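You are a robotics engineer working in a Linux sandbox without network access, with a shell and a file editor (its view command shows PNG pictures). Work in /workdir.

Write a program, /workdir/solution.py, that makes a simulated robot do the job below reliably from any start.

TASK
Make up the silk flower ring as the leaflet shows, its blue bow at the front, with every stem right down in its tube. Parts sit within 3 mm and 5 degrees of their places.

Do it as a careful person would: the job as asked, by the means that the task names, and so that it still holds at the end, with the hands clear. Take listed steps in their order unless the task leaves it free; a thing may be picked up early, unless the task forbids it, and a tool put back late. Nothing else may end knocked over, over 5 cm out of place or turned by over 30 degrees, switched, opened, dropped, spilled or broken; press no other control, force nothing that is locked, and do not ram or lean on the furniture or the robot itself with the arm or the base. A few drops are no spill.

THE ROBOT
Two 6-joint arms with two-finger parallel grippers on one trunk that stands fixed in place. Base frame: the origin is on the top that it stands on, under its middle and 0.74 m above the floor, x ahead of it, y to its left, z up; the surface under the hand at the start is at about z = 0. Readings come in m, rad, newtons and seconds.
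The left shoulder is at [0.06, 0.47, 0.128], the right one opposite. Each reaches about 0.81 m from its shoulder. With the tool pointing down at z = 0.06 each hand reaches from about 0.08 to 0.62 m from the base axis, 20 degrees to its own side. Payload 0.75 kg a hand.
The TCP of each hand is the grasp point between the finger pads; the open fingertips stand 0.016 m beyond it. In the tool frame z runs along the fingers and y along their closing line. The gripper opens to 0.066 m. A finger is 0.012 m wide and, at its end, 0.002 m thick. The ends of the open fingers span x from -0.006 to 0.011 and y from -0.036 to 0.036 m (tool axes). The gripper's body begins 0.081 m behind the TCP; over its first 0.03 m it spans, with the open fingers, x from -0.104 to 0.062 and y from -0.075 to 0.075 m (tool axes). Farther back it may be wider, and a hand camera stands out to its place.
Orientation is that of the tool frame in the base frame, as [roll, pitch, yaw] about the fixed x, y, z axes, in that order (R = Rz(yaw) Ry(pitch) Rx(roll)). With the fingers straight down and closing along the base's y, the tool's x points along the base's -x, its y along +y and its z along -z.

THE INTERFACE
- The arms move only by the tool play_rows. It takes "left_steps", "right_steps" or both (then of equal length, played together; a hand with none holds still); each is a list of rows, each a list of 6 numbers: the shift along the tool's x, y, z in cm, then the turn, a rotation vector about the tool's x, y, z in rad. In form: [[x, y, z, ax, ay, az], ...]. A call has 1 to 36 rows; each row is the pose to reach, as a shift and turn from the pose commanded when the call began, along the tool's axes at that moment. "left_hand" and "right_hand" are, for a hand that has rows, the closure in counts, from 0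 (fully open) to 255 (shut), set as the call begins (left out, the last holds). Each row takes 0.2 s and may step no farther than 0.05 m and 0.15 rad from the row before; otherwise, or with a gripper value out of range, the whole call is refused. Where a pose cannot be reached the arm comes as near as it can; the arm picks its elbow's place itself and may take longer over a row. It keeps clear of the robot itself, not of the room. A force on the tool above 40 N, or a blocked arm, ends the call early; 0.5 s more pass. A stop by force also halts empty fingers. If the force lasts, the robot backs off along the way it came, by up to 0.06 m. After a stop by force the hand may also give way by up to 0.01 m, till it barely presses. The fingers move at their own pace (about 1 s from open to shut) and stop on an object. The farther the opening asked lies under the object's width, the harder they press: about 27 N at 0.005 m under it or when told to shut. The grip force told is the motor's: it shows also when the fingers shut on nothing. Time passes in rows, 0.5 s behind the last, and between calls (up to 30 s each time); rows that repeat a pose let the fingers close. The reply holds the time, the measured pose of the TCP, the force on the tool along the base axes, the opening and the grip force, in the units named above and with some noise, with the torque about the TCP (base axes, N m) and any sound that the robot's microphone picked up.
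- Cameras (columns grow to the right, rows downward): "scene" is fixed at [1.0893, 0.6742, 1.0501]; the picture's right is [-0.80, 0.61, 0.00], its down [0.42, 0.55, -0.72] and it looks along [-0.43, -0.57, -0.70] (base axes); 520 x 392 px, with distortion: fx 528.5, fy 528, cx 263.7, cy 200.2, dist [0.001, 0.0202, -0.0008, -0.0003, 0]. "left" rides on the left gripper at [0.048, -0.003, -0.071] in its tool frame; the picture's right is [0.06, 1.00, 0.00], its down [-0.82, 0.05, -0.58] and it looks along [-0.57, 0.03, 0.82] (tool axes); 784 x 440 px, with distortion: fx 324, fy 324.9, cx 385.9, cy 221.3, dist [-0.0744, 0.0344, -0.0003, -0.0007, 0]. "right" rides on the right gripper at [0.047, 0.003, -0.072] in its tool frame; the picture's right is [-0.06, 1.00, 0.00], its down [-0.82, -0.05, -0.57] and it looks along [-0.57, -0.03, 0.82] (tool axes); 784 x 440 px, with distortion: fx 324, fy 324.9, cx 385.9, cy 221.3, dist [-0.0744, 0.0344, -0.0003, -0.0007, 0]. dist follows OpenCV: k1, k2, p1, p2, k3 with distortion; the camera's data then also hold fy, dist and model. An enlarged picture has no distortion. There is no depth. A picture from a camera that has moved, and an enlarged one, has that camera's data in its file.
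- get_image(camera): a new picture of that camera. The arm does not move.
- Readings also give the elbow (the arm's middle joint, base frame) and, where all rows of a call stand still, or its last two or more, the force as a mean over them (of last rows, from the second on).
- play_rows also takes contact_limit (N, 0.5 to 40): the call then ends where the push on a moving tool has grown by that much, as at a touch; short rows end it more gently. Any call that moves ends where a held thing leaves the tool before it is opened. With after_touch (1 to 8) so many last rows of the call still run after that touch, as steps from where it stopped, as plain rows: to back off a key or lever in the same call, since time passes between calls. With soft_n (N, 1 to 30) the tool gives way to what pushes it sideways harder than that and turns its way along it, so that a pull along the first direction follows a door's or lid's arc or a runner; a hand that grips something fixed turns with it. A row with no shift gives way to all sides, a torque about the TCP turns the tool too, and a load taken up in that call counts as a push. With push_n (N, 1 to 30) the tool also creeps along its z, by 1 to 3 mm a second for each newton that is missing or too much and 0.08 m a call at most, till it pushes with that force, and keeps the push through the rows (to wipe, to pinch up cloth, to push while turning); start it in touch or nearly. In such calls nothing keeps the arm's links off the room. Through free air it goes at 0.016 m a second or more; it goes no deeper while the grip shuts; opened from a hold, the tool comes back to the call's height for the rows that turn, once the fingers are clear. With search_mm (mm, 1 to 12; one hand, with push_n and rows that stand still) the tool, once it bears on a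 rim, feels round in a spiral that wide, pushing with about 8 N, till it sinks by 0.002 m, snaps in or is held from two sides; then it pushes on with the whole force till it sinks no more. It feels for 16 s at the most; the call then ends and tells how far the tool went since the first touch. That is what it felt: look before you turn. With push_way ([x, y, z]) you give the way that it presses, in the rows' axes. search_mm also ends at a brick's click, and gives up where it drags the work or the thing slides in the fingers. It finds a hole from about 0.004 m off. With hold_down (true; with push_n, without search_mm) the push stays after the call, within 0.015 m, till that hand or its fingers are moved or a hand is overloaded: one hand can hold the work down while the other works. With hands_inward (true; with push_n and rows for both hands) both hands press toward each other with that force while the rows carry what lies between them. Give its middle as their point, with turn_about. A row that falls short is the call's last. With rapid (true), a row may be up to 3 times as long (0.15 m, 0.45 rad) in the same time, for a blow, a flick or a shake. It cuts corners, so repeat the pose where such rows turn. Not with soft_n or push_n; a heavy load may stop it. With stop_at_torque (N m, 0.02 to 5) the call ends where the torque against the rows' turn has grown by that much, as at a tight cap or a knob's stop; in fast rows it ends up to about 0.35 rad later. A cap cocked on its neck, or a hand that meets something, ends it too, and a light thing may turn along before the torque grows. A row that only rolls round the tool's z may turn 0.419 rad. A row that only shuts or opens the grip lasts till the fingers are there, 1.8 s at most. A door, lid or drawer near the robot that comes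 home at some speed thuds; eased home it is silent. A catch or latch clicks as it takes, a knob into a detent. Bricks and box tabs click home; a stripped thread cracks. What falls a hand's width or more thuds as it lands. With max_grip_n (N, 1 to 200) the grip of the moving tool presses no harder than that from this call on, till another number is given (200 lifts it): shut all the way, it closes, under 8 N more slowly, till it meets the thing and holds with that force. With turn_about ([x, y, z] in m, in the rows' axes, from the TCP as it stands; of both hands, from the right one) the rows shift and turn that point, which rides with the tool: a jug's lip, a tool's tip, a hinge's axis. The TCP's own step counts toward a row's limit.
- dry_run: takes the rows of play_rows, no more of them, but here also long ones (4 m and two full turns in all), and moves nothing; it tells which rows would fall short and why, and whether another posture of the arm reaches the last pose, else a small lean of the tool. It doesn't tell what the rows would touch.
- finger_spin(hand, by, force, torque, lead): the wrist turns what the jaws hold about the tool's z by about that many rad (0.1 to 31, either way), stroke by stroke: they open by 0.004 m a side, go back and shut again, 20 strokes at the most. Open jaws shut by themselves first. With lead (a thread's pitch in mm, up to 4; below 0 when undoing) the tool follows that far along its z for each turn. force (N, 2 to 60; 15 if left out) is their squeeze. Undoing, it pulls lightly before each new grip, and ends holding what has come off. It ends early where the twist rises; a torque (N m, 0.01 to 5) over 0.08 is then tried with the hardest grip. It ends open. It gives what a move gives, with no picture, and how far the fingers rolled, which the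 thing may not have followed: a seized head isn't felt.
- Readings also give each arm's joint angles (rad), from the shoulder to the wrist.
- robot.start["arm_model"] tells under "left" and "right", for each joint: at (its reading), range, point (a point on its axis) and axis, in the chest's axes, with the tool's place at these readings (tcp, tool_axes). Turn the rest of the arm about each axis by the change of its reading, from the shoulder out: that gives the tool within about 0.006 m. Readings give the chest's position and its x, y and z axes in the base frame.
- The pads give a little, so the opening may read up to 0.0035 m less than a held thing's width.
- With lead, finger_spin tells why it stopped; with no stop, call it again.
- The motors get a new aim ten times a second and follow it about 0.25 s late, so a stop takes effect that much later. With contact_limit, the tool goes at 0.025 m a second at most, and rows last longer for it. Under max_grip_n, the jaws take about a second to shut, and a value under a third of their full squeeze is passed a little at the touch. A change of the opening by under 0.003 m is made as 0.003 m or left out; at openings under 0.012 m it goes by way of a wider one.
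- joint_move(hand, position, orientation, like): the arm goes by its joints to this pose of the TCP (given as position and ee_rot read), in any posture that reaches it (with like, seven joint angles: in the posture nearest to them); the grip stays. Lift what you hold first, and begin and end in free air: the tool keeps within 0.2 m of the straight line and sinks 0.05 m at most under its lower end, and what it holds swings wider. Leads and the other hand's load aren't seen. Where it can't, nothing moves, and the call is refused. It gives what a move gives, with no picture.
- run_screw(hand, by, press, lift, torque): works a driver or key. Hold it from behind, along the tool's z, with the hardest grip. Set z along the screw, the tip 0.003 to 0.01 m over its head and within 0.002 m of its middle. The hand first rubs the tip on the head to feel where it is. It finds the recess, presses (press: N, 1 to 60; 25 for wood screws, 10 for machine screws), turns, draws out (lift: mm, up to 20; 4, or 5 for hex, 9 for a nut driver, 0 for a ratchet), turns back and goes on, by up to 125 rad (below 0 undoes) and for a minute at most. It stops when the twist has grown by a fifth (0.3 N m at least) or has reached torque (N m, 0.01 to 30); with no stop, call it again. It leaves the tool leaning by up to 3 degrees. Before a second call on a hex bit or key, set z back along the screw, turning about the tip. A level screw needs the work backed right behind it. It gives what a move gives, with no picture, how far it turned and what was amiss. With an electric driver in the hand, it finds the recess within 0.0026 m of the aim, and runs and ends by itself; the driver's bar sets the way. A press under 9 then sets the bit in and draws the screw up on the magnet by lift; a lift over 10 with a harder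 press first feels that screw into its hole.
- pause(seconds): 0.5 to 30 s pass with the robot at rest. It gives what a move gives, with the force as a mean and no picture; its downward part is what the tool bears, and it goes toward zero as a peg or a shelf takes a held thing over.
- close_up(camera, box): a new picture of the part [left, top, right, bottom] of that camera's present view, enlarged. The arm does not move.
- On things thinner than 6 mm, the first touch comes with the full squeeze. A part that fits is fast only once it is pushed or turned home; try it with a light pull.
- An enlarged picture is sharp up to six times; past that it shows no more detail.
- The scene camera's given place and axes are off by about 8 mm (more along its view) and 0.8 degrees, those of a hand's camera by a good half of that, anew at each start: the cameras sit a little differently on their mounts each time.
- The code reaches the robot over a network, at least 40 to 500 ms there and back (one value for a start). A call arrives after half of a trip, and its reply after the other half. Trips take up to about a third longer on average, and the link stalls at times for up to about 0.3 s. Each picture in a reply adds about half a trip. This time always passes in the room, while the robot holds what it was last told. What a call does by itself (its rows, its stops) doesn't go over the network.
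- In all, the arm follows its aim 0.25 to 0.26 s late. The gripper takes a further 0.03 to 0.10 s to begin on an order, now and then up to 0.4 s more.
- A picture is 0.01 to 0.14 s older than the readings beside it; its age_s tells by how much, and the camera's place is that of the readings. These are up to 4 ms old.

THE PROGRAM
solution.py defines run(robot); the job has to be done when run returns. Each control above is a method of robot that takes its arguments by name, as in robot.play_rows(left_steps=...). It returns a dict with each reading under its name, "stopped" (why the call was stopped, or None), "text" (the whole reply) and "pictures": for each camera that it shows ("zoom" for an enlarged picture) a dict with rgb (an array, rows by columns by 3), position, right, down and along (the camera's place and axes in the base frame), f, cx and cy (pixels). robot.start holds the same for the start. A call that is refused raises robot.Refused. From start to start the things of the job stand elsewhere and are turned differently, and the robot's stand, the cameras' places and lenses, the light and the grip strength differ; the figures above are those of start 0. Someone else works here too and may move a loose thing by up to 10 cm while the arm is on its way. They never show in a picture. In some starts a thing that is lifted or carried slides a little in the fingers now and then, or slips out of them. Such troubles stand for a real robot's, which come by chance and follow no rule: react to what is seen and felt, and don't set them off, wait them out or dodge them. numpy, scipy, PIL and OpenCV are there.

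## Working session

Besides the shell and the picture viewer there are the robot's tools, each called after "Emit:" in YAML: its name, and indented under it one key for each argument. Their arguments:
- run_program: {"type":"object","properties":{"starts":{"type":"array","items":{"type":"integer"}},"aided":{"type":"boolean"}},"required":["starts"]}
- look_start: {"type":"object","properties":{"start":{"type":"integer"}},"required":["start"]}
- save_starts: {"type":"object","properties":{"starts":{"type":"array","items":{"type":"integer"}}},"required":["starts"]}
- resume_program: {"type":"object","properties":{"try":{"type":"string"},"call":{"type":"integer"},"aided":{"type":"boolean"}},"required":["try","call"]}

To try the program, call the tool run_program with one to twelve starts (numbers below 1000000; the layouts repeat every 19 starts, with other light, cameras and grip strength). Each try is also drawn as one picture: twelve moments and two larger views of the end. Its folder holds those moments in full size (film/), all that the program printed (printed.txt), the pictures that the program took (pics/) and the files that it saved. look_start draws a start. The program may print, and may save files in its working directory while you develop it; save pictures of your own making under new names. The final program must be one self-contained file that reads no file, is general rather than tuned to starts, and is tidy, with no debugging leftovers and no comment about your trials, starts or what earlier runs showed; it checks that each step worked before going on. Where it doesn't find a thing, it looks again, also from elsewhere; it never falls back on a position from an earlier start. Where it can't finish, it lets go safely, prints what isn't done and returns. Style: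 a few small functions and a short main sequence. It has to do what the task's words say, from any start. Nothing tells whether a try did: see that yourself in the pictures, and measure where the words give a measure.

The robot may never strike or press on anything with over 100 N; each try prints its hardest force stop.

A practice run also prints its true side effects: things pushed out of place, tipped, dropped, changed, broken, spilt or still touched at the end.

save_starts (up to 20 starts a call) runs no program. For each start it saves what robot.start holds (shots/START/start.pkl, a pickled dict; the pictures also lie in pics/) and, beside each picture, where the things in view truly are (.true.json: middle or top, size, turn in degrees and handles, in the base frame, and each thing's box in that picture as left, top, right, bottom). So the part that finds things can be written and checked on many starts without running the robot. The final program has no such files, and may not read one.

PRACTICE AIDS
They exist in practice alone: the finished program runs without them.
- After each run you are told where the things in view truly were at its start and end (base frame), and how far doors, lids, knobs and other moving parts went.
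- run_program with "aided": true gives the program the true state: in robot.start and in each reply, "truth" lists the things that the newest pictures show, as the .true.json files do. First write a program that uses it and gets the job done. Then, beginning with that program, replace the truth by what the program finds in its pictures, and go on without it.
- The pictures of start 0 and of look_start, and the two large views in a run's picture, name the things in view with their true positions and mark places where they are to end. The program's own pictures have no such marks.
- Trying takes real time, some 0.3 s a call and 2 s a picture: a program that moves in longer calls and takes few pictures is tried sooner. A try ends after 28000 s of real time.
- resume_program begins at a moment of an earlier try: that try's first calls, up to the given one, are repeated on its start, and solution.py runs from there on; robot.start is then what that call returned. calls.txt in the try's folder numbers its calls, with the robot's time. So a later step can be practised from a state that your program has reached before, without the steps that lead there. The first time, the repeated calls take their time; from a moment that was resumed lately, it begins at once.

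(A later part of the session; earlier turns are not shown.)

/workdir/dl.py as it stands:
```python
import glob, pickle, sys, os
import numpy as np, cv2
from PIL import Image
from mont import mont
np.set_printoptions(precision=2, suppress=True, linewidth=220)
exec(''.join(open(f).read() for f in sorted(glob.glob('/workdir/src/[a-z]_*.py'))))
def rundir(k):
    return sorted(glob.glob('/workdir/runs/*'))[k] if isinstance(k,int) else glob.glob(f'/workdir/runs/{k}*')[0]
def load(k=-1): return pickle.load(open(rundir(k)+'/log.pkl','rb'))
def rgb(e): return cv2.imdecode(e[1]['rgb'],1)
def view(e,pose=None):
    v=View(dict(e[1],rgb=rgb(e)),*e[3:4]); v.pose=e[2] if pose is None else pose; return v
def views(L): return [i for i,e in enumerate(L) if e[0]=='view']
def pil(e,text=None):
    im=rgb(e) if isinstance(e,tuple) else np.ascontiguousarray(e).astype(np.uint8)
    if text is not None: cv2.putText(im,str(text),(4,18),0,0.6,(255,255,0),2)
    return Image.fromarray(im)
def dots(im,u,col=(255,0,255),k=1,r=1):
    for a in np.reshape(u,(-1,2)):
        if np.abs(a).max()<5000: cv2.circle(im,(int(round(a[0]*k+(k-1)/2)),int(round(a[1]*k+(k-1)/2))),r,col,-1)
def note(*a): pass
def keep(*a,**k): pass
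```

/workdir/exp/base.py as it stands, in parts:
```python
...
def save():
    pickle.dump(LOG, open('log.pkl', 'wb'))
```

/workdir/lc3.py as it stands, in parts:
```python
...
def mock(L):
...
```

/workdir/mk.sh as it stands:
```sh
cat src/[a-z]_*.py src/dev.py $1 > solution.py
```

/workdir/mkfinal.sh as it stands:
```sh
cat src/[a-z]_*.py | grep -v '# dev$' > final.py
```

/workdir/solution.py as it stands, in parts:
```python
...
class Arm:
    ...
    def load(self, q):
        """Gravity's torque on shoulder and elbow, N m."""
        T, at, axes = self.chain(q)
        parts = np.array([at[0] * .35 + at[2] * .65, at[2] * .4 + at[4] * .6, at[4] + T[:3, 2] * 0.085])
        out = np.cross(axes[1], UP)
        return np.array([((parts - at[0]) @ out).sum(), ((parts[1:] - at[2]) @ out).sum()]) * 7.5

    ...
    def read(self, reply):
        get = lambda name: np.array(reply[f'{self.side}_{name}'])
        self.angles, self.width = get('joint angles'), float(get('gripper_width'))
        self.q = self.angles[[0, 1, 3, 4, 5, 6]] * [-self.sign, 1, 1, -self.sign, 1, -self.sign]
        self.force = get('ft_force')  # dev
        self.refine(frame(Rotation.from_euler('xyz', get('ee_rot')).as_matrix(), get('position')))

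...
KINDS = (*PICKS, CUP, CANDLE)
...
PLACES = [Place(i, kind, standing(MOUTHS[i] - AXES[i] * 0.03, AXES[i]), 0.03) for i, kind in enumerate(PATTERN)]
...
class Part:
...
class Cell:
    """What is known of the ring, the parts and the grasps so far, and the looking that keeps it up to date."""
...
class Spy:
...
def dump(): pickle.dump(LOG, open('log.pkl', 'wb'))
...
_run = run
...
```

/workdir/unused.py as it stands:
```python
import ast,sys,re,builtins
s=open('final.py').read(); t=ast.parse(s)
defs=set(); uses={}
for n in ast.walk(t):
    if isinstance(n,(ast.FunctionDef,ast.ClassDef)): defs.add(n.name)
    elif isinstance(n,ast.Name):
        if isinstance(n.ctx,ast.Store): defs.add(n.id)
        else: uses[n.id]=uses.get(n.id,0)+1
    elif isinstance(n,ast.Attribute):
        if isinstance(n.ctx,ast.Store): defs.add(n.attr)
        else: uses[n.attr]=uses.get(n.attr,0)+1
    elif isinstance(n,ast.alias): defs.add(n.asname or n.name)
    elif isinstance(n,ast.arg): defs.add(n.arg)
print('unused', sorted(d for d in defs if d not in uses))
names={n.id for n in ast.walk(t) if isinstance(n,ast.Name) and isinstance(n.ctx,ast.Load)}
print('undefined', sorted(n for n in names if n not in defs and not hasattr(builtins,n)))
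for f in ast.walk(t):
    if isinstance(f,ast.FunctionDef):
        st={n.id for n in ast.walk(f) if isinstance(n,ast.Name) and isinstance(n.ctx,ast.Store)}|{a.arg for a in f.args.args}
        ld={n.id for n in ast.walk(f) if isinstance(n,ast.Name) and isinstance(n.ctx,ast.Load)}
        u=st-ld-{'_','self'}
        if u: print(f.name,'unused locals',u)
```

Emit:
resume_program:
  try: "021_start30003"
  call: 473
  aided: true

```text
start 30003: the program crashed; ended at 952 s after 0 calls; force stops 0; side effects: none; picture: runs/023_start30003/film.png
truly, at the start (base frame, m): flower ring base middle [0.441, -0.057, 0.027], turned 90.0 degrees; silk daisy pick middle [0.464, -0.337, 0.05], turned 87.0 degrees; silk rose pick middle [0.56, 0.16, 0.054], turned 97.0 degrees; silk anemone pick middle [0.447, 0.3, 0.052], turned 97.0 degrees; silk rose pick middle [0.457, -0.414, 0.054], turned 87.0 degrees; silk daisy pick middle [0.378, -0.255, 0.05], turned 87.0 degrees; silk rose pick middle [0.457, 0.226, 0.054], turned 97.0 degrees; silk anemone pick middle [0.552, -0.338, 0.052], turned 87.0 degrees; silk rose pick middle [0.374, -0.333, 0.054], turned 87.0 degrees; eucalyptus sprig middle [0.467, 0.145, 0.054], turned 97.0 degrees; berry sprig middle [0.551, -0.417, 0.055], turned 87.0 degrees; eucalyptus sprig middle [0.367, -0.409, 0.054], turned 87.0 degrees; berry sprig middle [0.54, 0.314, 0.055], turned 97.0 degrees; eucalyptus sprig middle [0.357, 0.289, 0.054], turned 97.0 degrees; berry sprig middle [0.468, -0.259, 0.055], turned 87.0 degrees; eucalyptus sprig middle [0.546, 0.235, 0.054], turned 97.0 degrees
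truly, at the end (base frame, m): flower ring base middle [0.441, -0.057, 0.027], turned 90.0 degrees; silk daisy pick middle [0.366, -0.057, 0.061], turned 154.0 degrees; silk rose pick middle [0.491, -0.006, 0.065], turned 96.0 degrees; silk anemone pick middle [0.439, 0.017, 0.063], turned 116.0 degrees; silk rose pick middle [0.49, -0.108, 0.065], turned 120.0 degrees; silk daisy pick middle [0.512, -0.056, 0.061], turned 81.0 degrees; silk rose pick middle [0.387, -0.006, 0.065], turned 74.0 degrees; silk anemone pick middle [0.439, -0.13, 0.063], turned 85.0 degrees; silk rose pick middle [0.388, -0.108, 0.065], turned 97.0 degrees; eucalyptus sprig middle [0.484, 0.054, 0.064], turned 105.0 degrees; berry sprig middle [0.327, -0.103, 0.065], turned -170.0 degrees; eucalyptus sprig middle [0.549, -0.103, 0.064], turned 114.0 degrees; berry sprig middle [0.55, -0.011, 0.065], turned 128.0 degrees; eucalyptus sprig middle [0.327, -0.011, 0.064], turned 29.0 degrees; berry sprig middle [0.485, -0.168, 0.065], turned 82.0 degrees; eucalyptus sprig middle [0.392, -0.168, 0.064], turned -26.0 degrees
Traceback (most recent call last):
  File "solution.py", line 1352, in run
    _run(Spy(robot))
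    ~~~~^^^^^^^^^^^^
  File "solution.py", line 1297, in run
    cell = Cell(robot)
  File "solution.py", line 926, in __init__
    self.robot, self.arms = robot, [Arm(robot, 'left'), Arm(robot, 'right')]
                                    ~~~^^^^^^^^^^^^^^^
  File "solution.py", line 314, in __init__
    self.lens = View(robot.start['pictures'][side])
                     ~~~~~~~~~~~~~~~~~~~~~~~^^^^^^
KeyError: 'left'
```

```bash
cd /workdir && python3 - <<'E'
from lc3 import *
cell,home=mock(load('021_start30003'))
homes=[(KINDS.index(k),np.round(f,4).tolist()) for k,f in cell.homes]
open('res.py','w').write(f'''
# dev: resume with a made-up ring and a dropped candle
HOMES = {homes!r}
_survey = Cell.survey
def _s(self):
    if not self.homes:
        self.homes = [(KINDS[k], np.array(f)) for k, f in HOMES]
        self.parts = [Part(p.kind, self.ring @ p.seat, p.index) for p in PLACES[:17]]
    _survey(self)
Cell.survey = _s
_set_up = Cell.set_up
def _su(self):
    _set_up(self)
    self.homes = [(KINDS[k], np.array(f)) for k, f in HOMES]
Cell.set_up = _su
def run(robot):
    spy = Spy(robot)
    spy.start = dict(robot.start, pictures={{c: robot.get_image(camera=c)['pictures'][c] for c in ('left', 'right', 'scene')}})
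    try:
        _run(spy)
    finally:
        dump()
''')
E
sh mk.sh res.py; python3 -c "import ast;ast.parse(open('solution.py').read())"
```

```text
(no output)
```

Emit:
resume_program:
  try: "021_start30003"
  call: 473
  aided: true

```text
start 30003: the program ran to its end; ended at 1303 s after 149 calls; force stops 0; side effects: none; picture: runs/024_start30003/film.png
truly, at the start (base frame, m): flower ring base middle [0.441, -0.057, 0.027], turned 90.0 degrees; silk daisy pick middle [0.464, -0.337, 0.05], turned 87.0 degrees; silk rose pick middle [0.56, 0.16, 0.054], turned 97.0 degrees; silk anemone pick middle [0.447, 0.3, 0.052], turned 97.0 degrees; silk rose pick middle [0.457, -0.414, 0.054], turned 87.0 degrees; silk daisy pick middle [0.378, -0.255, 0.05], turned 87.0 degrees; silk rose pick middle [0.457, 0.226, 0.054], turned 97.0 degrees; silk anemone pick middle [0.552, -0.338, 0.052], turned 87.0 degrees; silk rose pick middle [0.374, -0.333, 0.054], turned 87.0 degrees; eucalyptus sprig middle [0.467, 0.145, 0.054], turned 97.0 degrees; berry sprig middle [0.551, -0.417, 0.055], turned 87.0 degrees; eucalyptus sprig middle [0.367, -0.409, 0.054], turned 87.0 degrees; berry sprig middle [0.54, 0.314, 0.055], turned 97.0 degrees; eucalyptus sprig middle [0.357, 0.289, 0.054], turned 97.0 degrees; berry sprig middle [0.468, -0.259, 0.055], turned 87.0 degrees; eucalyptus sprig middle [0.546, 0.235, 0.054], turned 97.0 degrees
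truly, at the end (base frame, m): flower ring base middle [0.441, -0.057, 0.027], turned 90.0 degrees; silk daisy pick middle [0.366, -0.057, 0.061], turned 154.0 degrees; silk rose pick middle [0.491, -0.006, 0.065], turned 96.0 degrees; silk anemone pick middle [0.439, 0.017, 0.063], turned 116.0 degrees; silk rose pick middle [0.49, -0.108, 0.065], turned 120.0 degrees; silk daisy pick middle [0.512, -0.056, 0.061], turned 81.0 degrees; silk rose pick middle [0.387, -0.006, 0.065], turned 74.0 degrees; silk anemone pick middle [0.439, -0.13, 0.063], turned 85.0 degrees; silk rose pick middle [0.388, -0.108, 0.065], turned 97.0 degrees; eucalyptus sprig middle [0.484, 0.054, 0.064], turned 105.0 degrees; berry sprig middle [0.327, -0.103, 0.065], turned -170.0 degrees; eucalyptus sprig middle [0.549, -0.103, 0.064], turned 114.0 degrees; berry sprig middle [0.55, -0.011, 0.065], turned 128.0 degrees; eucalyptus sprig middle [0.327, -0.011, 0.064], turned 29.0 degrees; berry sprig middle [0.485, -0.168, 0.065], turned 82.0 degrees; eucalyptus sprig middle [0.392, -0.168, 0.064], turned -26.0 degrees
The flower ring is made up.
```

```bash
cd /workdir && sh mkfinal.sh && cp final.py solution.py && grep -v 'reg\|track\|fallen?' runs/024_start30003/notes.txt | cut -c1-200
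```

```text
[13] bow [1. 0. 0. 0. 0. 0. 0. 0.]
[16] leaflet 0.56794393
[47] fit 6 0.22
[51] fit 7 0.29
[59] calibrated left 4 7
[83] fit 6 0.29
[87] fit 7 0.31
[95] calibrated right 4 7
[96] parts 1
[148]    shown [ 69  99  97 100  80  99  92 100  93  98  98  83  91  99  99  69  56   0]
[148] parts 17
[189]    shown [ 67  98  95  99  70  99  86 100  94  98  97  83  91  99  99  72  56   0]
[189] parts 18
[189] JOB 17 17 candle left 45 32.3 [309.02 120.48  23.64]
[189]    worth 0.27
[196]    shank [22] [1.38 1.63 0.22] None
[199]    width 42.5 [-1.79  0.11  0.22  2.44 -0.84  0.41]
[203]    room [-50.92   3.1    0.99]
[212]    gauge 0.06 [23, 19] [  2.95  -0.85   0.   -10.74  -1.44  -0.  ] 42.5 [-2.4  6.5 -1.4]
[220]    gauge 0.01 [18, 17] [-0.03  0.14  0.    3.51 -3.31  0.  ] 42.5 [ 0.8 -1.3  2.4]
[224]    near [-0.55  0.14  4.38 -0.35  4.74 -0.34]
[232]    gauge 0.01 [23, 13] [ 0.39 -0.08  0.   -2.55 -8.34 -0.  ] 42.5 [ 0.8 -0.8  2.7]
[232]    in [ 0.89 -0.16 15.18 -0.29 -5.57 -1.27] True
[233]    full [-0.04  0.39 -2.23  2.63  3.88  0.25] [-1.2  0.4  1.2]
[241]    showing [100, 100]
[241]    TRUTH silk rose pick [-50.5  -51.    -3.25] 2 [0.019, 0.111] [0.441, -0.057, 0.027] 90.
[293]    shown [ 68  99  96 100  81  99  92 100  93  98  98  84  95 100  99  68  42  93]
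[293] parts 18
```

View /workdir/runs/024_start30003/film.png

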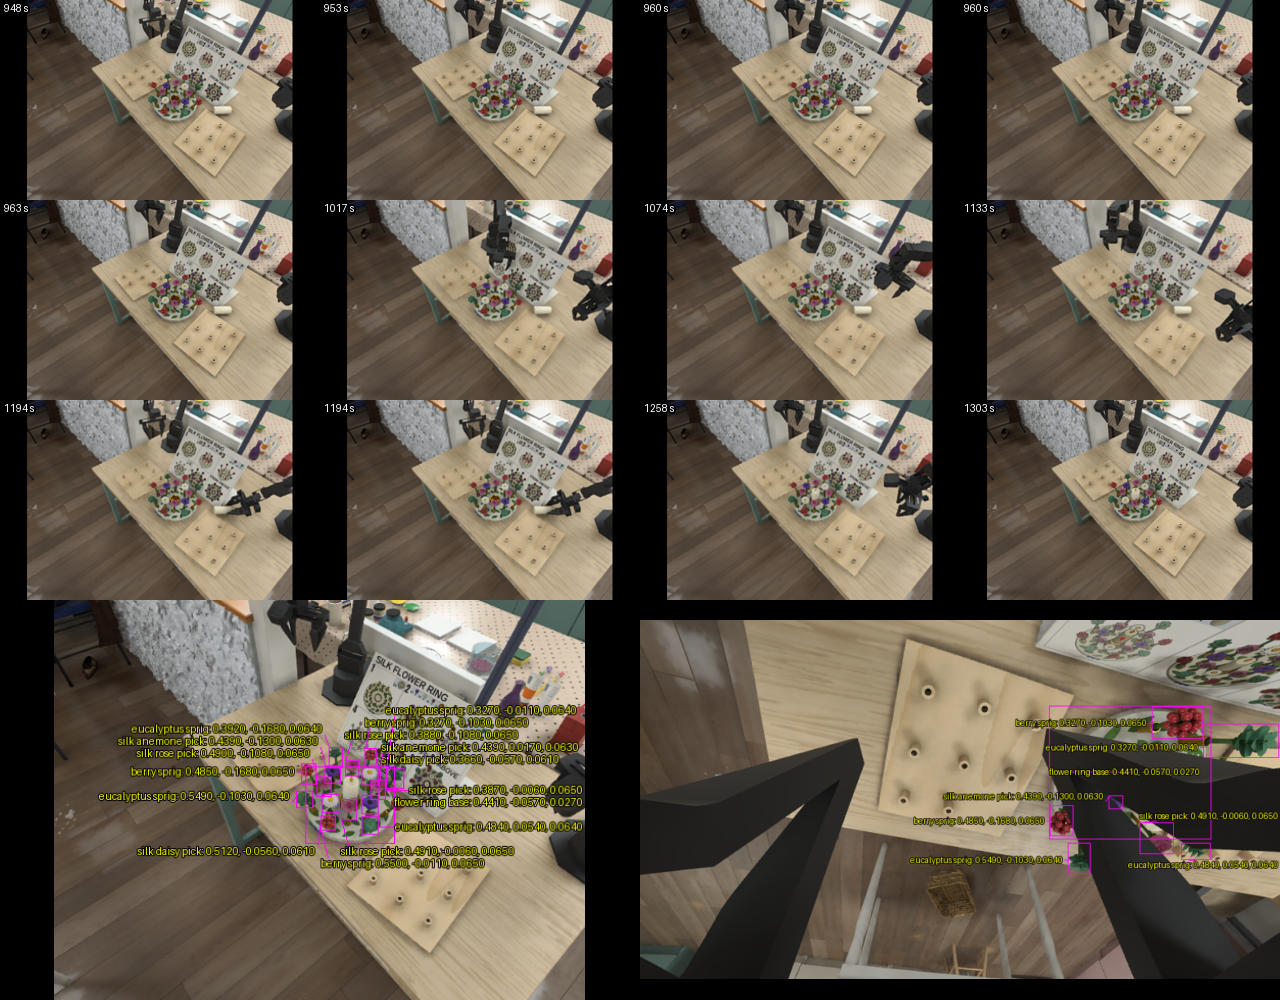

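```bash
cd /workdir && cmp final.py solution.py && grep -n 'note(\|keep(\|truth\|open(\|pickle\|# dev' solution.py; grep -n '#' solution.py | grep -v -- '-----'; awk 'length>120' solution.py; python3 unused.py; python3 gain.py 017_start11003 2>&1 | tail -20
```

```text
121:# Hue, its half width (degrees) and least saturation, in the plane of log(r/g) and log(b/g).
124:# How far from white, in that plane, a pale colour ends, and how near it counts in full.
603:# Lengths run up from the part's foot. The mark is the coloured patch by which a part is found,
604:# the shank is what goes into its place, and span is the stretch of the shank that can be seen.
618:# The leaflet, in the ring's frame: the tubes count from the bow, anticlockwise from above.
787:# take is the part's frame where it stands; put is its frame in the place, in the ring's frame.
888:# Eyes and targets from the ring's middle, for the left hand; the right hand's are mirrored.
unused ['_', '__init__']
undefined ['trouble']
017_start11003 1 (1, 1, 1) 23 []
017_start11003 1.3 (1, 1, 1) 23 []
017_start11003 1.6 (1, 1, 1) 23 []
017_start11003 0.65 (1, 1, 1) 23 [(999, 'candle', [23, 11], [25, 14], np.float64(1.5))]
017_start11003 1 (1.1, 1, 0.88) 23 [('parts', ['rose', 'eucalyptus sprig']), (117, 'candle cu', [18, 17], [21, 16], np.float64(1.7)), (135, 'candle cu', [22, 4], [21, 12], np.float64(0.5)), ('appr', 381, 'rose')]
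017_start11003 1 (0.92, 1, 1.12) 23 []
```

Emit:
run_program:
  starts: [40007,40008,40009,40010,40011,40012]

```text
start 40007: the program ran to its end; ended at 851 s after 487 calls; force stops 0; side effects: none; picture: runs/025_start40007/film.png
truly, at the start (base frame, m): flower ring base middle [0.479, -0.04, 0.027], turned 84.0 degrees; silk daisy pick middle [0.47, -0.356, 0.05], turned 79.0 degrees; silk rose pick middle [0.539, 0.163, 0.054], turned 88.0 degrees; silk anemone pick middle [0.451, 0.32, 0.052], turned 88.0 degrees; silk rose pick middle [0.453, -0.431, 0.054], turned 79.0 degrees; silk daisy pick middle [0.396, -0.262, 0.05], turned 79.0 degrees; silk rose pick middle [0.449, 0.245, 0.054], turned 88.0 degrees; silk anemone pick middle [0.558, -0.369, 0.052], turned 79.0 degrees; silk rose pick middle [0.382, -0.339, 0.054], turned 79.0 degrees; eucalyptus sprig middle [0.445, 0.164, 0.054], turned 88.0 degrees; berry sprig middle [0.546, -0.447, 0.055], turned 79.0 degrees; eucalyptus sprig middle [0.364, -0.414, 0.054], turned 79.0 degrees; berry sprig middle [0.545, 0.319, 0.055], turned 88.0 degrees; eucalyptus sprig middle [0.361, 0.323, 0.054], turned 88.0 degrees; berry sprig middle [0.485, -0.28, 0.055], turned 79.0 degrees; eucalyptus sprig middle [0.538, 0.239, 0.054], turned 88.0 degrees
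truly, at the end (base frame, m): flower ring base middle [0.479, -0.04, 0.027], turned 84.0 degrees; silk daisy pick middle [0.403, -0.032, 0.061], turned 144.0 degrees; silk rose pick middle [0.534, 0.006, 0.065], turned 45.0 degrees; silk anemone pick middle [0.485, 0.033, 0.063], turned 106.0 degrees; silk rose pick middle [0.523, -0.095, 0.065], turned 112.0 degrees; silk daisy pick middle [0.55, -0.046, 0.061], turned 73.0 degrees; silk rose pick middle [0.43, 0.017, 0.065], turned 82.0 degrees; silk anemone pick middle [0.469, -0.112, 0.063], turned 78.0 degrees; silk rose pick middle [0.419, -0.086, 0.065], turned 88.0 degrees; eucalyptus sprig middle [0.37, 0.017, 0.064], turned 52.0 degrees; berry sprig middle [0.36, -0.075, 0.065], turned 141.0 degrees; eucalyptus sprig middle [0.582, -0.096, 0.064], turned 56.0 degrees; berry sprig middle [0.592, -0.005, 0.065], turned 126.0 degrees; eucalyptus sprig middle [0.533, 0.066, 0.064], turned 87.0 degrees; berry sprig middle [0.511, -0.156, 0.065], turned 70.0 degrees; eucalyptus sprig middle [0.42, -0.146, 0.064], turned 88.0 degrees
The flower ring is made up.

start 40008: the program ran to its end; ended at 880 s after 527 calls; force stops 0; side effects: none; picture: runs/025_start40008/film.png
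truly, at the start (base frame, m): flower ring base middle [0.456, -0.059, 0.027], turned 89.0 degrees; silk daisy pick middle [0.472, -0.342, 0.05], turned 94.0 degrees; silk rose pick middle [0.563, 0.183, 0.054], turned 99.0 degrees; silk anemone pick middle [0.447, 0.321, 0.052], turned 99.0 degrees; silk rose pick middle [0.475, -0.419, 0.054], turned 94.0 degrees; silk daisy pick middle [0.376, -0.271, 0.05], turned 94.0 degrees; silk rose pick middle [0.459, 0.248, 0.054], turned 99.0 degrees; silk anemone pick middle [0.56, -0.332, 0.052], turned 94.0 degrees; silk rose pick middle [0.382, -0.349, 0.054], turned 94.0 degrees; eucalyptus sprig middle [0.47, 0.167, 0.054], turned 99.0 degrees; berry sprig middle [0.568, -0.41, 0.055], turned 94.0 degrees; eucalyptus sprig middle [0.385, -0.426, 0.054], turned 94.0 degrees; berry sprig middle [0.539, 0.338, 0.055], turned 99.0 degrees; eucalyptus sprig middle [0.358, 0.308, 0.054], turned 99.0 degrees; berry sprig middle [0.466, -0.265, 0.055], turned 94.0 degrees; eucalyptus sprig middle [0.547, 0.258, 0.054], turned 99.0 degrees
truly, at the end (base frame, m): flower ring base middle [0.456, -0.059, 0.027], turned 89.0 degrees; silk daisy pick middle [0.526, -0.06, 0.061], turned 136.0 degrees; silk rose pick middle [0.505, -0.007, 0.065], turned 97.0 degrees; silk anemone pick middle [0.455, 0.014, 0.063], turned 118.0 degrees; silk rose pick middle [0.503, -0.111, 0.065], turned 128.0 degrees; silk daisy pick middle [0.379, -0.056, 0.061], turned 161.0 degrees; silk rose pick middle [0.403, -0.005, 0.065], turned 76.0 degrees; silk anemone pick middle [0.452, -0.132, 0.063], turned 90.0 degrees; silk rose pick middle [0.401, -0.108, 0.065], turned 122.0 degrees; eucalyptus sprig middle [0.404, -0.169, 0.064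], turned -14.0 degrees; berry sprig middle [0.34, -0.103, 0.065], turned 165.0 degrees; eucalyptus sprig middle [0.563, -0.107, 0.064], turned 141.0 degrees; berry sprig middle [0.566, -0.015, 0.065], turned 129.0 degrees; eucalyptus sprig middle [0.343, -0.01, 0.064], turned 56.0 degrees; berry sprig middle [0.497, -0.171, 0.065], turned 90.0 degrees; eucalyptus sprig middle [0.501, 0.051, 0.064], turned 103.0 degrees
The flower ring is made up.

start 40009: the program ran to its end; ended at 969 s after 565 calls; force stops 0; side effects: none; picture: runs/025_start40009/film.png
truly, at the start (base frame, m): flower ring base middle [0.479, -0.056, 0.027], turned 86.0 degrees; silk daisy pick middle [0.461, -0.339, 0.05], turned 92.0 degrees; silk rose pick middle [0.529, 0.161, 0.054], turned 89.0 degrees; silk anemone pick middle [0.439, 0.317, 0.052], turned 89.0 degrees; silk rose pick middle [0.461, -0.416, 0.054], turned 92.0 degrees; silk daisy pick middle [0.368, -0.264, 0.05], turned 92.0 degrees; silk rose pick middle [0.438, 0.242, 0.054], turned 88.0 degrees; silk anemone pick middle [0.549, -0.332, 0.052], turned 92.0 degrees; silk rose pick middle [0.371, -0.342, 0.054], turned 92.0 degrees; eucalyptus sprig middle [0.435, 0.161, 0.054], turned 89.0 degrees; berry sprig middle [0.555, -0.411, 0.055], turned 92.0 degrees; eucalyptus sprig middle [0.371, -0.419, 0.054], turned 92.0 degrees; berry sprig middle [0.533, 0.317, 0.055], turned 89.0 degrees; eucalyptus sprig middle [0.349, 0.32, 0.054], turned 89.0 degrees; berry sprig middle [0.458, -0.261, 0.055], turned 92.0 degrees; eucalyptus sprig middle [0.527, 0.237, 0.054], turned 89.0 degrees
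truly, at the end (base frame, m): flower ring base middle [0.479, -0.056, 0.027], turned 86.0 degrees; silk daisy pick middle [0.404, -0.051, 0.061], turned 154.0 degrees; silk rose pick middle [0.532, -0.009, 0.065], turned 107.0 degrees; silk anemone pick middle [0.483, 0.016, 0.063], turned 107.0 degrees; silk rose pick middle [0.526, -0.111, 0.065], turned 121.0 degrees; silk daisy pick middle [0.55, -0.06, 0.061], turned 68.0 degrees; silk rose pick middle [0.429, -0.002, 0.065], turned 82.0 degrees; silk anemone pick middle [0.472, -0.129, 0.063], turned 86.0 degrees; silk rose pick middle [0.423, -0.103, 0.065], turned 129.0 degrees; eucalyptus sprig middle [0.423, -0.164, 0.064], turned -4.0 degrees; berry sprig middle [0.515, -0.171, 0.065], turned 96.0 degrees; eucalyptus sprig middle [0.584, -0.11, 0.064], turned 141.0 degrees; berry sprig middle [0.591, -0.018, 0.065], turned 138.0 degrees; eucalyptus sprig middle [0.369, -0.003, 0.064], turned 45.0 degrees; berry sprig middle [0.362, -0.095, 0.065], turned 130.0 degrees; eucalyptus sprig middle [0.53, 0.051, 0.064], turned 90.0 degrees
Looking again: the candle cup is not between the fingers
The flower ring is made up.

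start 40010: the program ran to its end; ended at 874 s after 522 calls; force stops 0; side effects: none; picture: runs/025_start40010/film.png
truly, at the start (base frame, m): flower ring base middle [0.469, -0.041, 0.027], turned 89.0 degrees; silk daisy pick middle [0.469, -0.355, 0.05], turned 82.0 degrees; silk rose pick middle [0.533, 0.171, 0.054], turned 88.0 degrees; silk anemone pick middle [0.445, 0.328, 0.052], turned 88.0 degrees; silk rose pick middle [0.456, -0.431, 0.054], turned 83.0 degrees; silk daisy pick middle [0.39, -0.266, 0.05], turned 83.0 degrees; silk rose pick middle [0.443, 0.254, 0.054], turned 88.0 degrees; silk anemone pick middle [0.557, -0.362, 0.052], turned 82.0 degrees; silk rose pick middle [0.38, -0.343, 0.054], turned 82.0 degrees; eucalyptus sprig middle [0.439, 0.172, 0.054], turned 88.0 degrees; berry sprig middle [0.55, -0.441, 0.055], turned 83.0 degrees; eucalyptus sprig middle [0.367, -0.419, 0.054], turned 83.0 degrees; berry sprig middle [0.54, 0.327, 0.055], turned 88.0 degrees; eucalyptus sprig middle [0.355, 0.333, 0.054], turned 88.0 degrees; berry sprig middle [0.48, -0.278, 0.055], turned 82.0 degrees; eucalyptus sprig middle [0.532, 0.247, 0.054], turned 88.0 degrees
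truly, at the end (base frame, m): flower ring base middle [0.469, -0.041, 0.027], turned 89.0 degrees; silk daisy pick middle [0.394, -0.039, 0.061], turned 149.0 degrees; silk rose pick middle [0.519, 0.01, 0.065], turned 45.0 degrees; silk anemone pick middle [0.467, 0.033, 0.063], turned 105.0 degrees; silk rose pick middle [0.519, -0.092, 0.065], turned 115.0 degrees; silk daisy pick middle [0.541, -0.041, 0.061], turned 78.0 degrees; silk rose pick middle [0.417, 0.012, 0.065], turned 80.0 degrees; silk anemone pick middle [0.467, -0.114, 0.063], turned 76.0 degrees; silk rose pick middle [0.415, -0.09, 0.065], turned 92.0 degrees; eucalyptus sprig middle [0.356, 0.007, 0.064], turned 43.0 degrees; berry sprig middle [0.512, -0.153, 0.065], turned 97.0 degrees; eucalyptus sprig middle [0.577, -0.088, 0.064], turned 142.0 degrees; berry sprig middle [0.579, 0.004, 0.065], turned 122.0 degrees; eucalyptus sprig middle [0.419, -0.151, 0.064], turned -26.0 degrees; berry sprig middle [0.355, -0.085, 0.065], turned 145.0 degrees; eucalyptus sprig middle [0.514, 0.07, 0.064], turned 82.0 degrees
The flower ring is made up.

start 40011: the program ran to its end; ended at 891 s after 528 calls; force stops 0; side effects: none; picture: runs/025_start40011/film.png
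truly, at the start (base frame, m): flower ring base middle [0.449, -0.062, 0.027], turned 97.0 degrees; silk daisy pick middle [0.466, -0.342, 0.05], turned 90.0 degrees; silk rose pick middle [0.583, 0.187, 0.054], turned 102.0 degrees; silk anemone pick middle [0.459, 0.318, 0.052], turned 102.0 degrees; silk rose pick middle [0.463, -0.419, 0.054], turned 90.0 degrees; silk daisy pick middle [0.376, -0.264, 0.05], turned 90.0 degrees; silk rose pick middle [0.475, 0.245, 0.054], turned 102.0 degrees; silk anemone pick middle [0.554, -0.338, 0.052], turned 90.0 degrees; silk rose pick middle [0.376, -0.342, 0.054], turned 90.0 degrees; eucalyptus sprig middle [0.492, 0.165, 0.054], turned 102.0 degrees; berry sprig middle [0.557, -0.417, 0.055], turned 90.0 degrees; eucalyptus sprig middle [0.373, -0.419, 0.054], turned 90.0 degrees; berry sprig middle [0.55, 0.339, 0.055], turned 102.0 degrees; eucalyptus sprig middle [0.37, 0.299, 0.054], turned 102.0 degrees; berry sprig middle [0.466, -0.264, 0.055], turned 90.0 degrees; eucalyptus sprig middle [0.563, 0.26, 0.054], turned 102.0 degrees
truly, at the end (base frame, m): flower ring base middle [0.449, -0.062, 0.027], turned 97.0 degrees; silk daisy pick middle [0.519, -0.054, 0.061], turned 130.0 degrees; silk rose pick middle [0.492, -0.006, 0.065], turned 99.0 degrees; silk anemone pick middle [0.437, 0.01, 0.063], turned 134.0 degrees; silk rose pick middle [0.504, -0.106, 0.065], turned 135.0 degrees; silk daisy pick middle [0.374, -0.071, 0.061], turned 154.0 degrees; silk rose pick middle [0.389, -0.018, 0.065], turned 76.0 degrees; silk anemone pick middle [0.456, -0.134, 0.063], turned 100.0 degrees; silk rose pick middle [0.402, -0.119, 0.065], turned 129.0 degrees; eucalyptus sprig middle [0.478, 0.054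, 0.064], turned 111.0 degrees; berry sprig middle [0.506, -0.167, 0.065], turned 107.0 degrees; eucalyptus sprig middle [0.562, -0.094, 0.064], turned 148.0 degrees; berry sprig middle [0.551, -0.003, 0.065], turned 49.0 degrees; eucalyptus sprig middle [0.33, -0.03, 0.064], turned 44.0 degrees; berry sprig middle [0.341, -0.121, 0.065], turned 150.0 degrees; eucalyptus sprig middle [0.414, -0.178, 0.064], turned -26.0 degrees
The flower ring is made up.

start 40012: the program ran to its end; ended at 1133 s after 530 calls; force stops 0; side effects: none; picture: runs/025_start40012/film.png
truly, at the start (base frame, m): flower ring base middle [0.481, -0.052, 0.027], turned 100.0 degrees; silk daisy pick middle [0.475, -0.346, 0.05], turned 87.0 degrees; silk rose pick middle [0.547, 0.171, 0.054], turned 87.0 degrees; silk anemone pick middle [0.462, 0.33, 0.052], turned 87.0 degrees; silk rose pick middle [0.468, -0.423, 0.054], turned 87.0 degrees; silk daisy pick middle [0.389, -0.264, 0.05], turned 87.0 degrees; silk rose pick middle [0.459, 0.255, 0.054], turned 87.0 degrees; silk anemone pick middle [0.564, -0.347, 0.052], turned 87.0 degrees; silk rose pick middle [0.385, -0.342, 0.054], turned 87.0 degrees; eucalyptus sprig middle [0.453, 0.174, 0.054], turned 87.0 degrees; berry sprig middle [0.563, -0.426, 0.055], turned 87.0 degrees; eucalyptus sprig middle [0.378, -0.418, 0.054], turned 87.0 degrees; berry sprig middle [0.556, 0.327, 0.055], turned 87.0 degrees; eucalyptus sprig middle [0.372, 0.335, 0.054], turned 87.0 degrees; berry sprig middle [0.479, -0.269, 0.055], turned 87.0 degrees; eucalyptus sprig middle [0.547, 0.248, 0.054], turned 87.0 degrees
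truly, at the end (base frame, m): flower ring base middle [0.481, -0.052, 0.027], turned 100.0 degrees; silk daisy pick middle [0.407, -0.066, 0.061], turned 165.0 degrees; silk rose pick middle [0.521, 0.007, 0.065], turned 43.0 degrees; silk anemone pick middle [0.466, 0.02, 0.063], turned 117.0 degrees; silk rose pick middle [0.539, -0.093, 0.065], turned 132.0 degrees; silk daisy pick middle [0.551, -0.038, 0.061], turned 81.0 degrees; silk rose pick middle [0.418, -0.011, 0.065], turned 77.0 degrees; silk anemone pick middle [0.492, -0.124, 0.063], turned 98.0 degrees; silk rose pick middle [0.438, -0.111, 0.065], turned 93.0 degrees; eucalyptus sprig middle [0.361, -0.027, 0.064], turned 39.0 degrees; berry sprig middle [0.377, -0.118, 0.065], turned 111.0 degrees; eucalyptus sprig middle [0.596, -0.077, 0.064], turned 68.0 degrees; berry sprig middle [0.58, 0.014, 0.065], turned 113.0 degrees; eucalyptus sprig middle [0.453, -0.17, 0.064], turned -37.0 degrees; berry sprig middle [0.544, -0.154, 0.065], turned 82.0 degrees; eucalyptus sprig middle [0.503, 0.065, 0.064], turned 84.0 degrees
The flower ring is made up.
```

```bash
cd /workdir && cat gain.py; ls runs/025_start40007/pics | tail -30; tail -45 runs/025_start40007/calls.txt | head -20
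```

```text
import sys
from dl import *
def gv(L,i,pose,g,cast=(1,1,1)):
    e=L[i]; a=np.minimum(rgb(e)*g*np.array(cast),250).astype(np.uint8)
    v=View(dict(e[1],rgb=a),np.minimum(e[3]*g,250) if ADAPT else e[3]); v.pose=pose; return v
K={k.name:k for k in KINDS}
ADAPT=False
def test(r,gs):
    L=load(r); S=[e[1] for e in L if e[0]=='setup'][0]; ring=S['ring']
    base={}
    for g,cast in gs:
        bad=[]; res={}
        parts=complete([],upright,[gv(L,i,p,g,cast) for i,p in zip(S['ids'],S['poses'])],ring)
        if len(parts)!=18: bad.append(('parts',[k.name for k in KINDS if sum(p.kind is k for p in parts)!=sum(p.kind is k for p in PLACES)]))
        for n,e in enumerate(L):
            if e[0]=='approach':
                a=e[1]; v=gv(L,a['id'],a['vpose'],g,cast); k=K[a['kind']]
                off=spot(v,Part(k,a['pose']),0.016); pose,ag=gauge([v],k,a['pose'],(0.012,0.005))
                if off is None and ag[0]<8: bad.append(('appr',n,k.name))
            if e[0]=='gauge' and (n%3==0 or e[1]['kind'].startswith('candle')):
                a=e[1]; k=K[a['kind']]; vs=[gv(L,i,p,g,cast) for i,p in zip(a['ids'],a['poses'])]
                pose,ag=gauge(vs,k,a['pose'],(0.03,0.006) if a['tag']>0.01 else (0.006,0.004))
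                res[n]=(pose,ag,pinned(vs,ag,pose,0.3))
                if n in base and base[n][2]:
                    d=np.linalg.norm((pose-base[n][0])[:3,3])*1000
                    if not res[n][2] or d>1.0: bad.append((n,k.name[:9],ag,base[n][1],round(d,1)))
        if not base: base=res
        print(r,g,cast,len(res),bad,flush=True)
if __name__=='__main__':
    for r in sys.argv[1:]: test(r,[(1,(1,1,1)),(1.3,(1,1,1)),(1.6,(1,1,1)),(0.65,(1,1,1)),(1,(1.1,1,0.88)),(1,(0.92,1,1.12))])
509_left.json
509_left.png
510_zoom.json
510_zoom.png
513_zoom.json
513_zoom.png
514_zoom.json
514_zoom.png
515_zoom.json
515_zoom.png
517_left.json
517_left.png
519_left.json
519_left.png
521_left.json
521_left.png
523_left.json
523_left.png
525_left.json
525_left.png
527_right.json
527_right.png
529_right.json
529_right.png
532_right.json
532_right.png
534_right.json
534_right.png
536_right.json
536_right.png
443 770.0 s play_rows
444 772.3 s play_rows
445 772.5 s close_up
446 777.1 s play_rows
447 777.2 s get_image
448 777.5 s close_up
449 780.4 s play_rows
450 780.6 s get_image
451 780.9 s close_up
452 783.2 s play_rows
453 785.7 s play_rows
454 785.8 s get_image
455 786.1 s close_up
456 788.6 s play_rows
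457 790.3 s play_rows
458 792.5 s play_rows
459 792.7 s get_image
460 793.0 s close_up
461 797.3 s play_rows
462 800.8 s play_rows
```

```bash
cd /workdir && cat > ends.py <<'E'
import glob,sys,re
from PIL import Image, ImageDraw
ds=sorted(glob.glob(f'runs/{sys.argv[1]}_start*'))
W=Image.new('RGB',(520*3,(392+292)*((len(ds)+2)//3)))
for n,d in enumerate(ds):
    z=sorted(glob.glob(d+'/pics/*_zoom.png'),key=lambda f:int(re.findall(r'(\d+)_zoom',f)[0]))
    a=Image.open(z[-3]).convert('RGB').resize((520,392)); ImageDraw.Draw(a).text((4,4),d[5:],fill=(255,255,0))
    b=Image.open(z[-4]).convert('RGB'); b.thumbnail((520,292))
    W.paste(a,(n%3*520,n//3*684)); W.paste(b,(n%3*520,n//3*684+392))
W.save('v/m.png')
E
python3 ends.py 025
```

```text
(no output)
```

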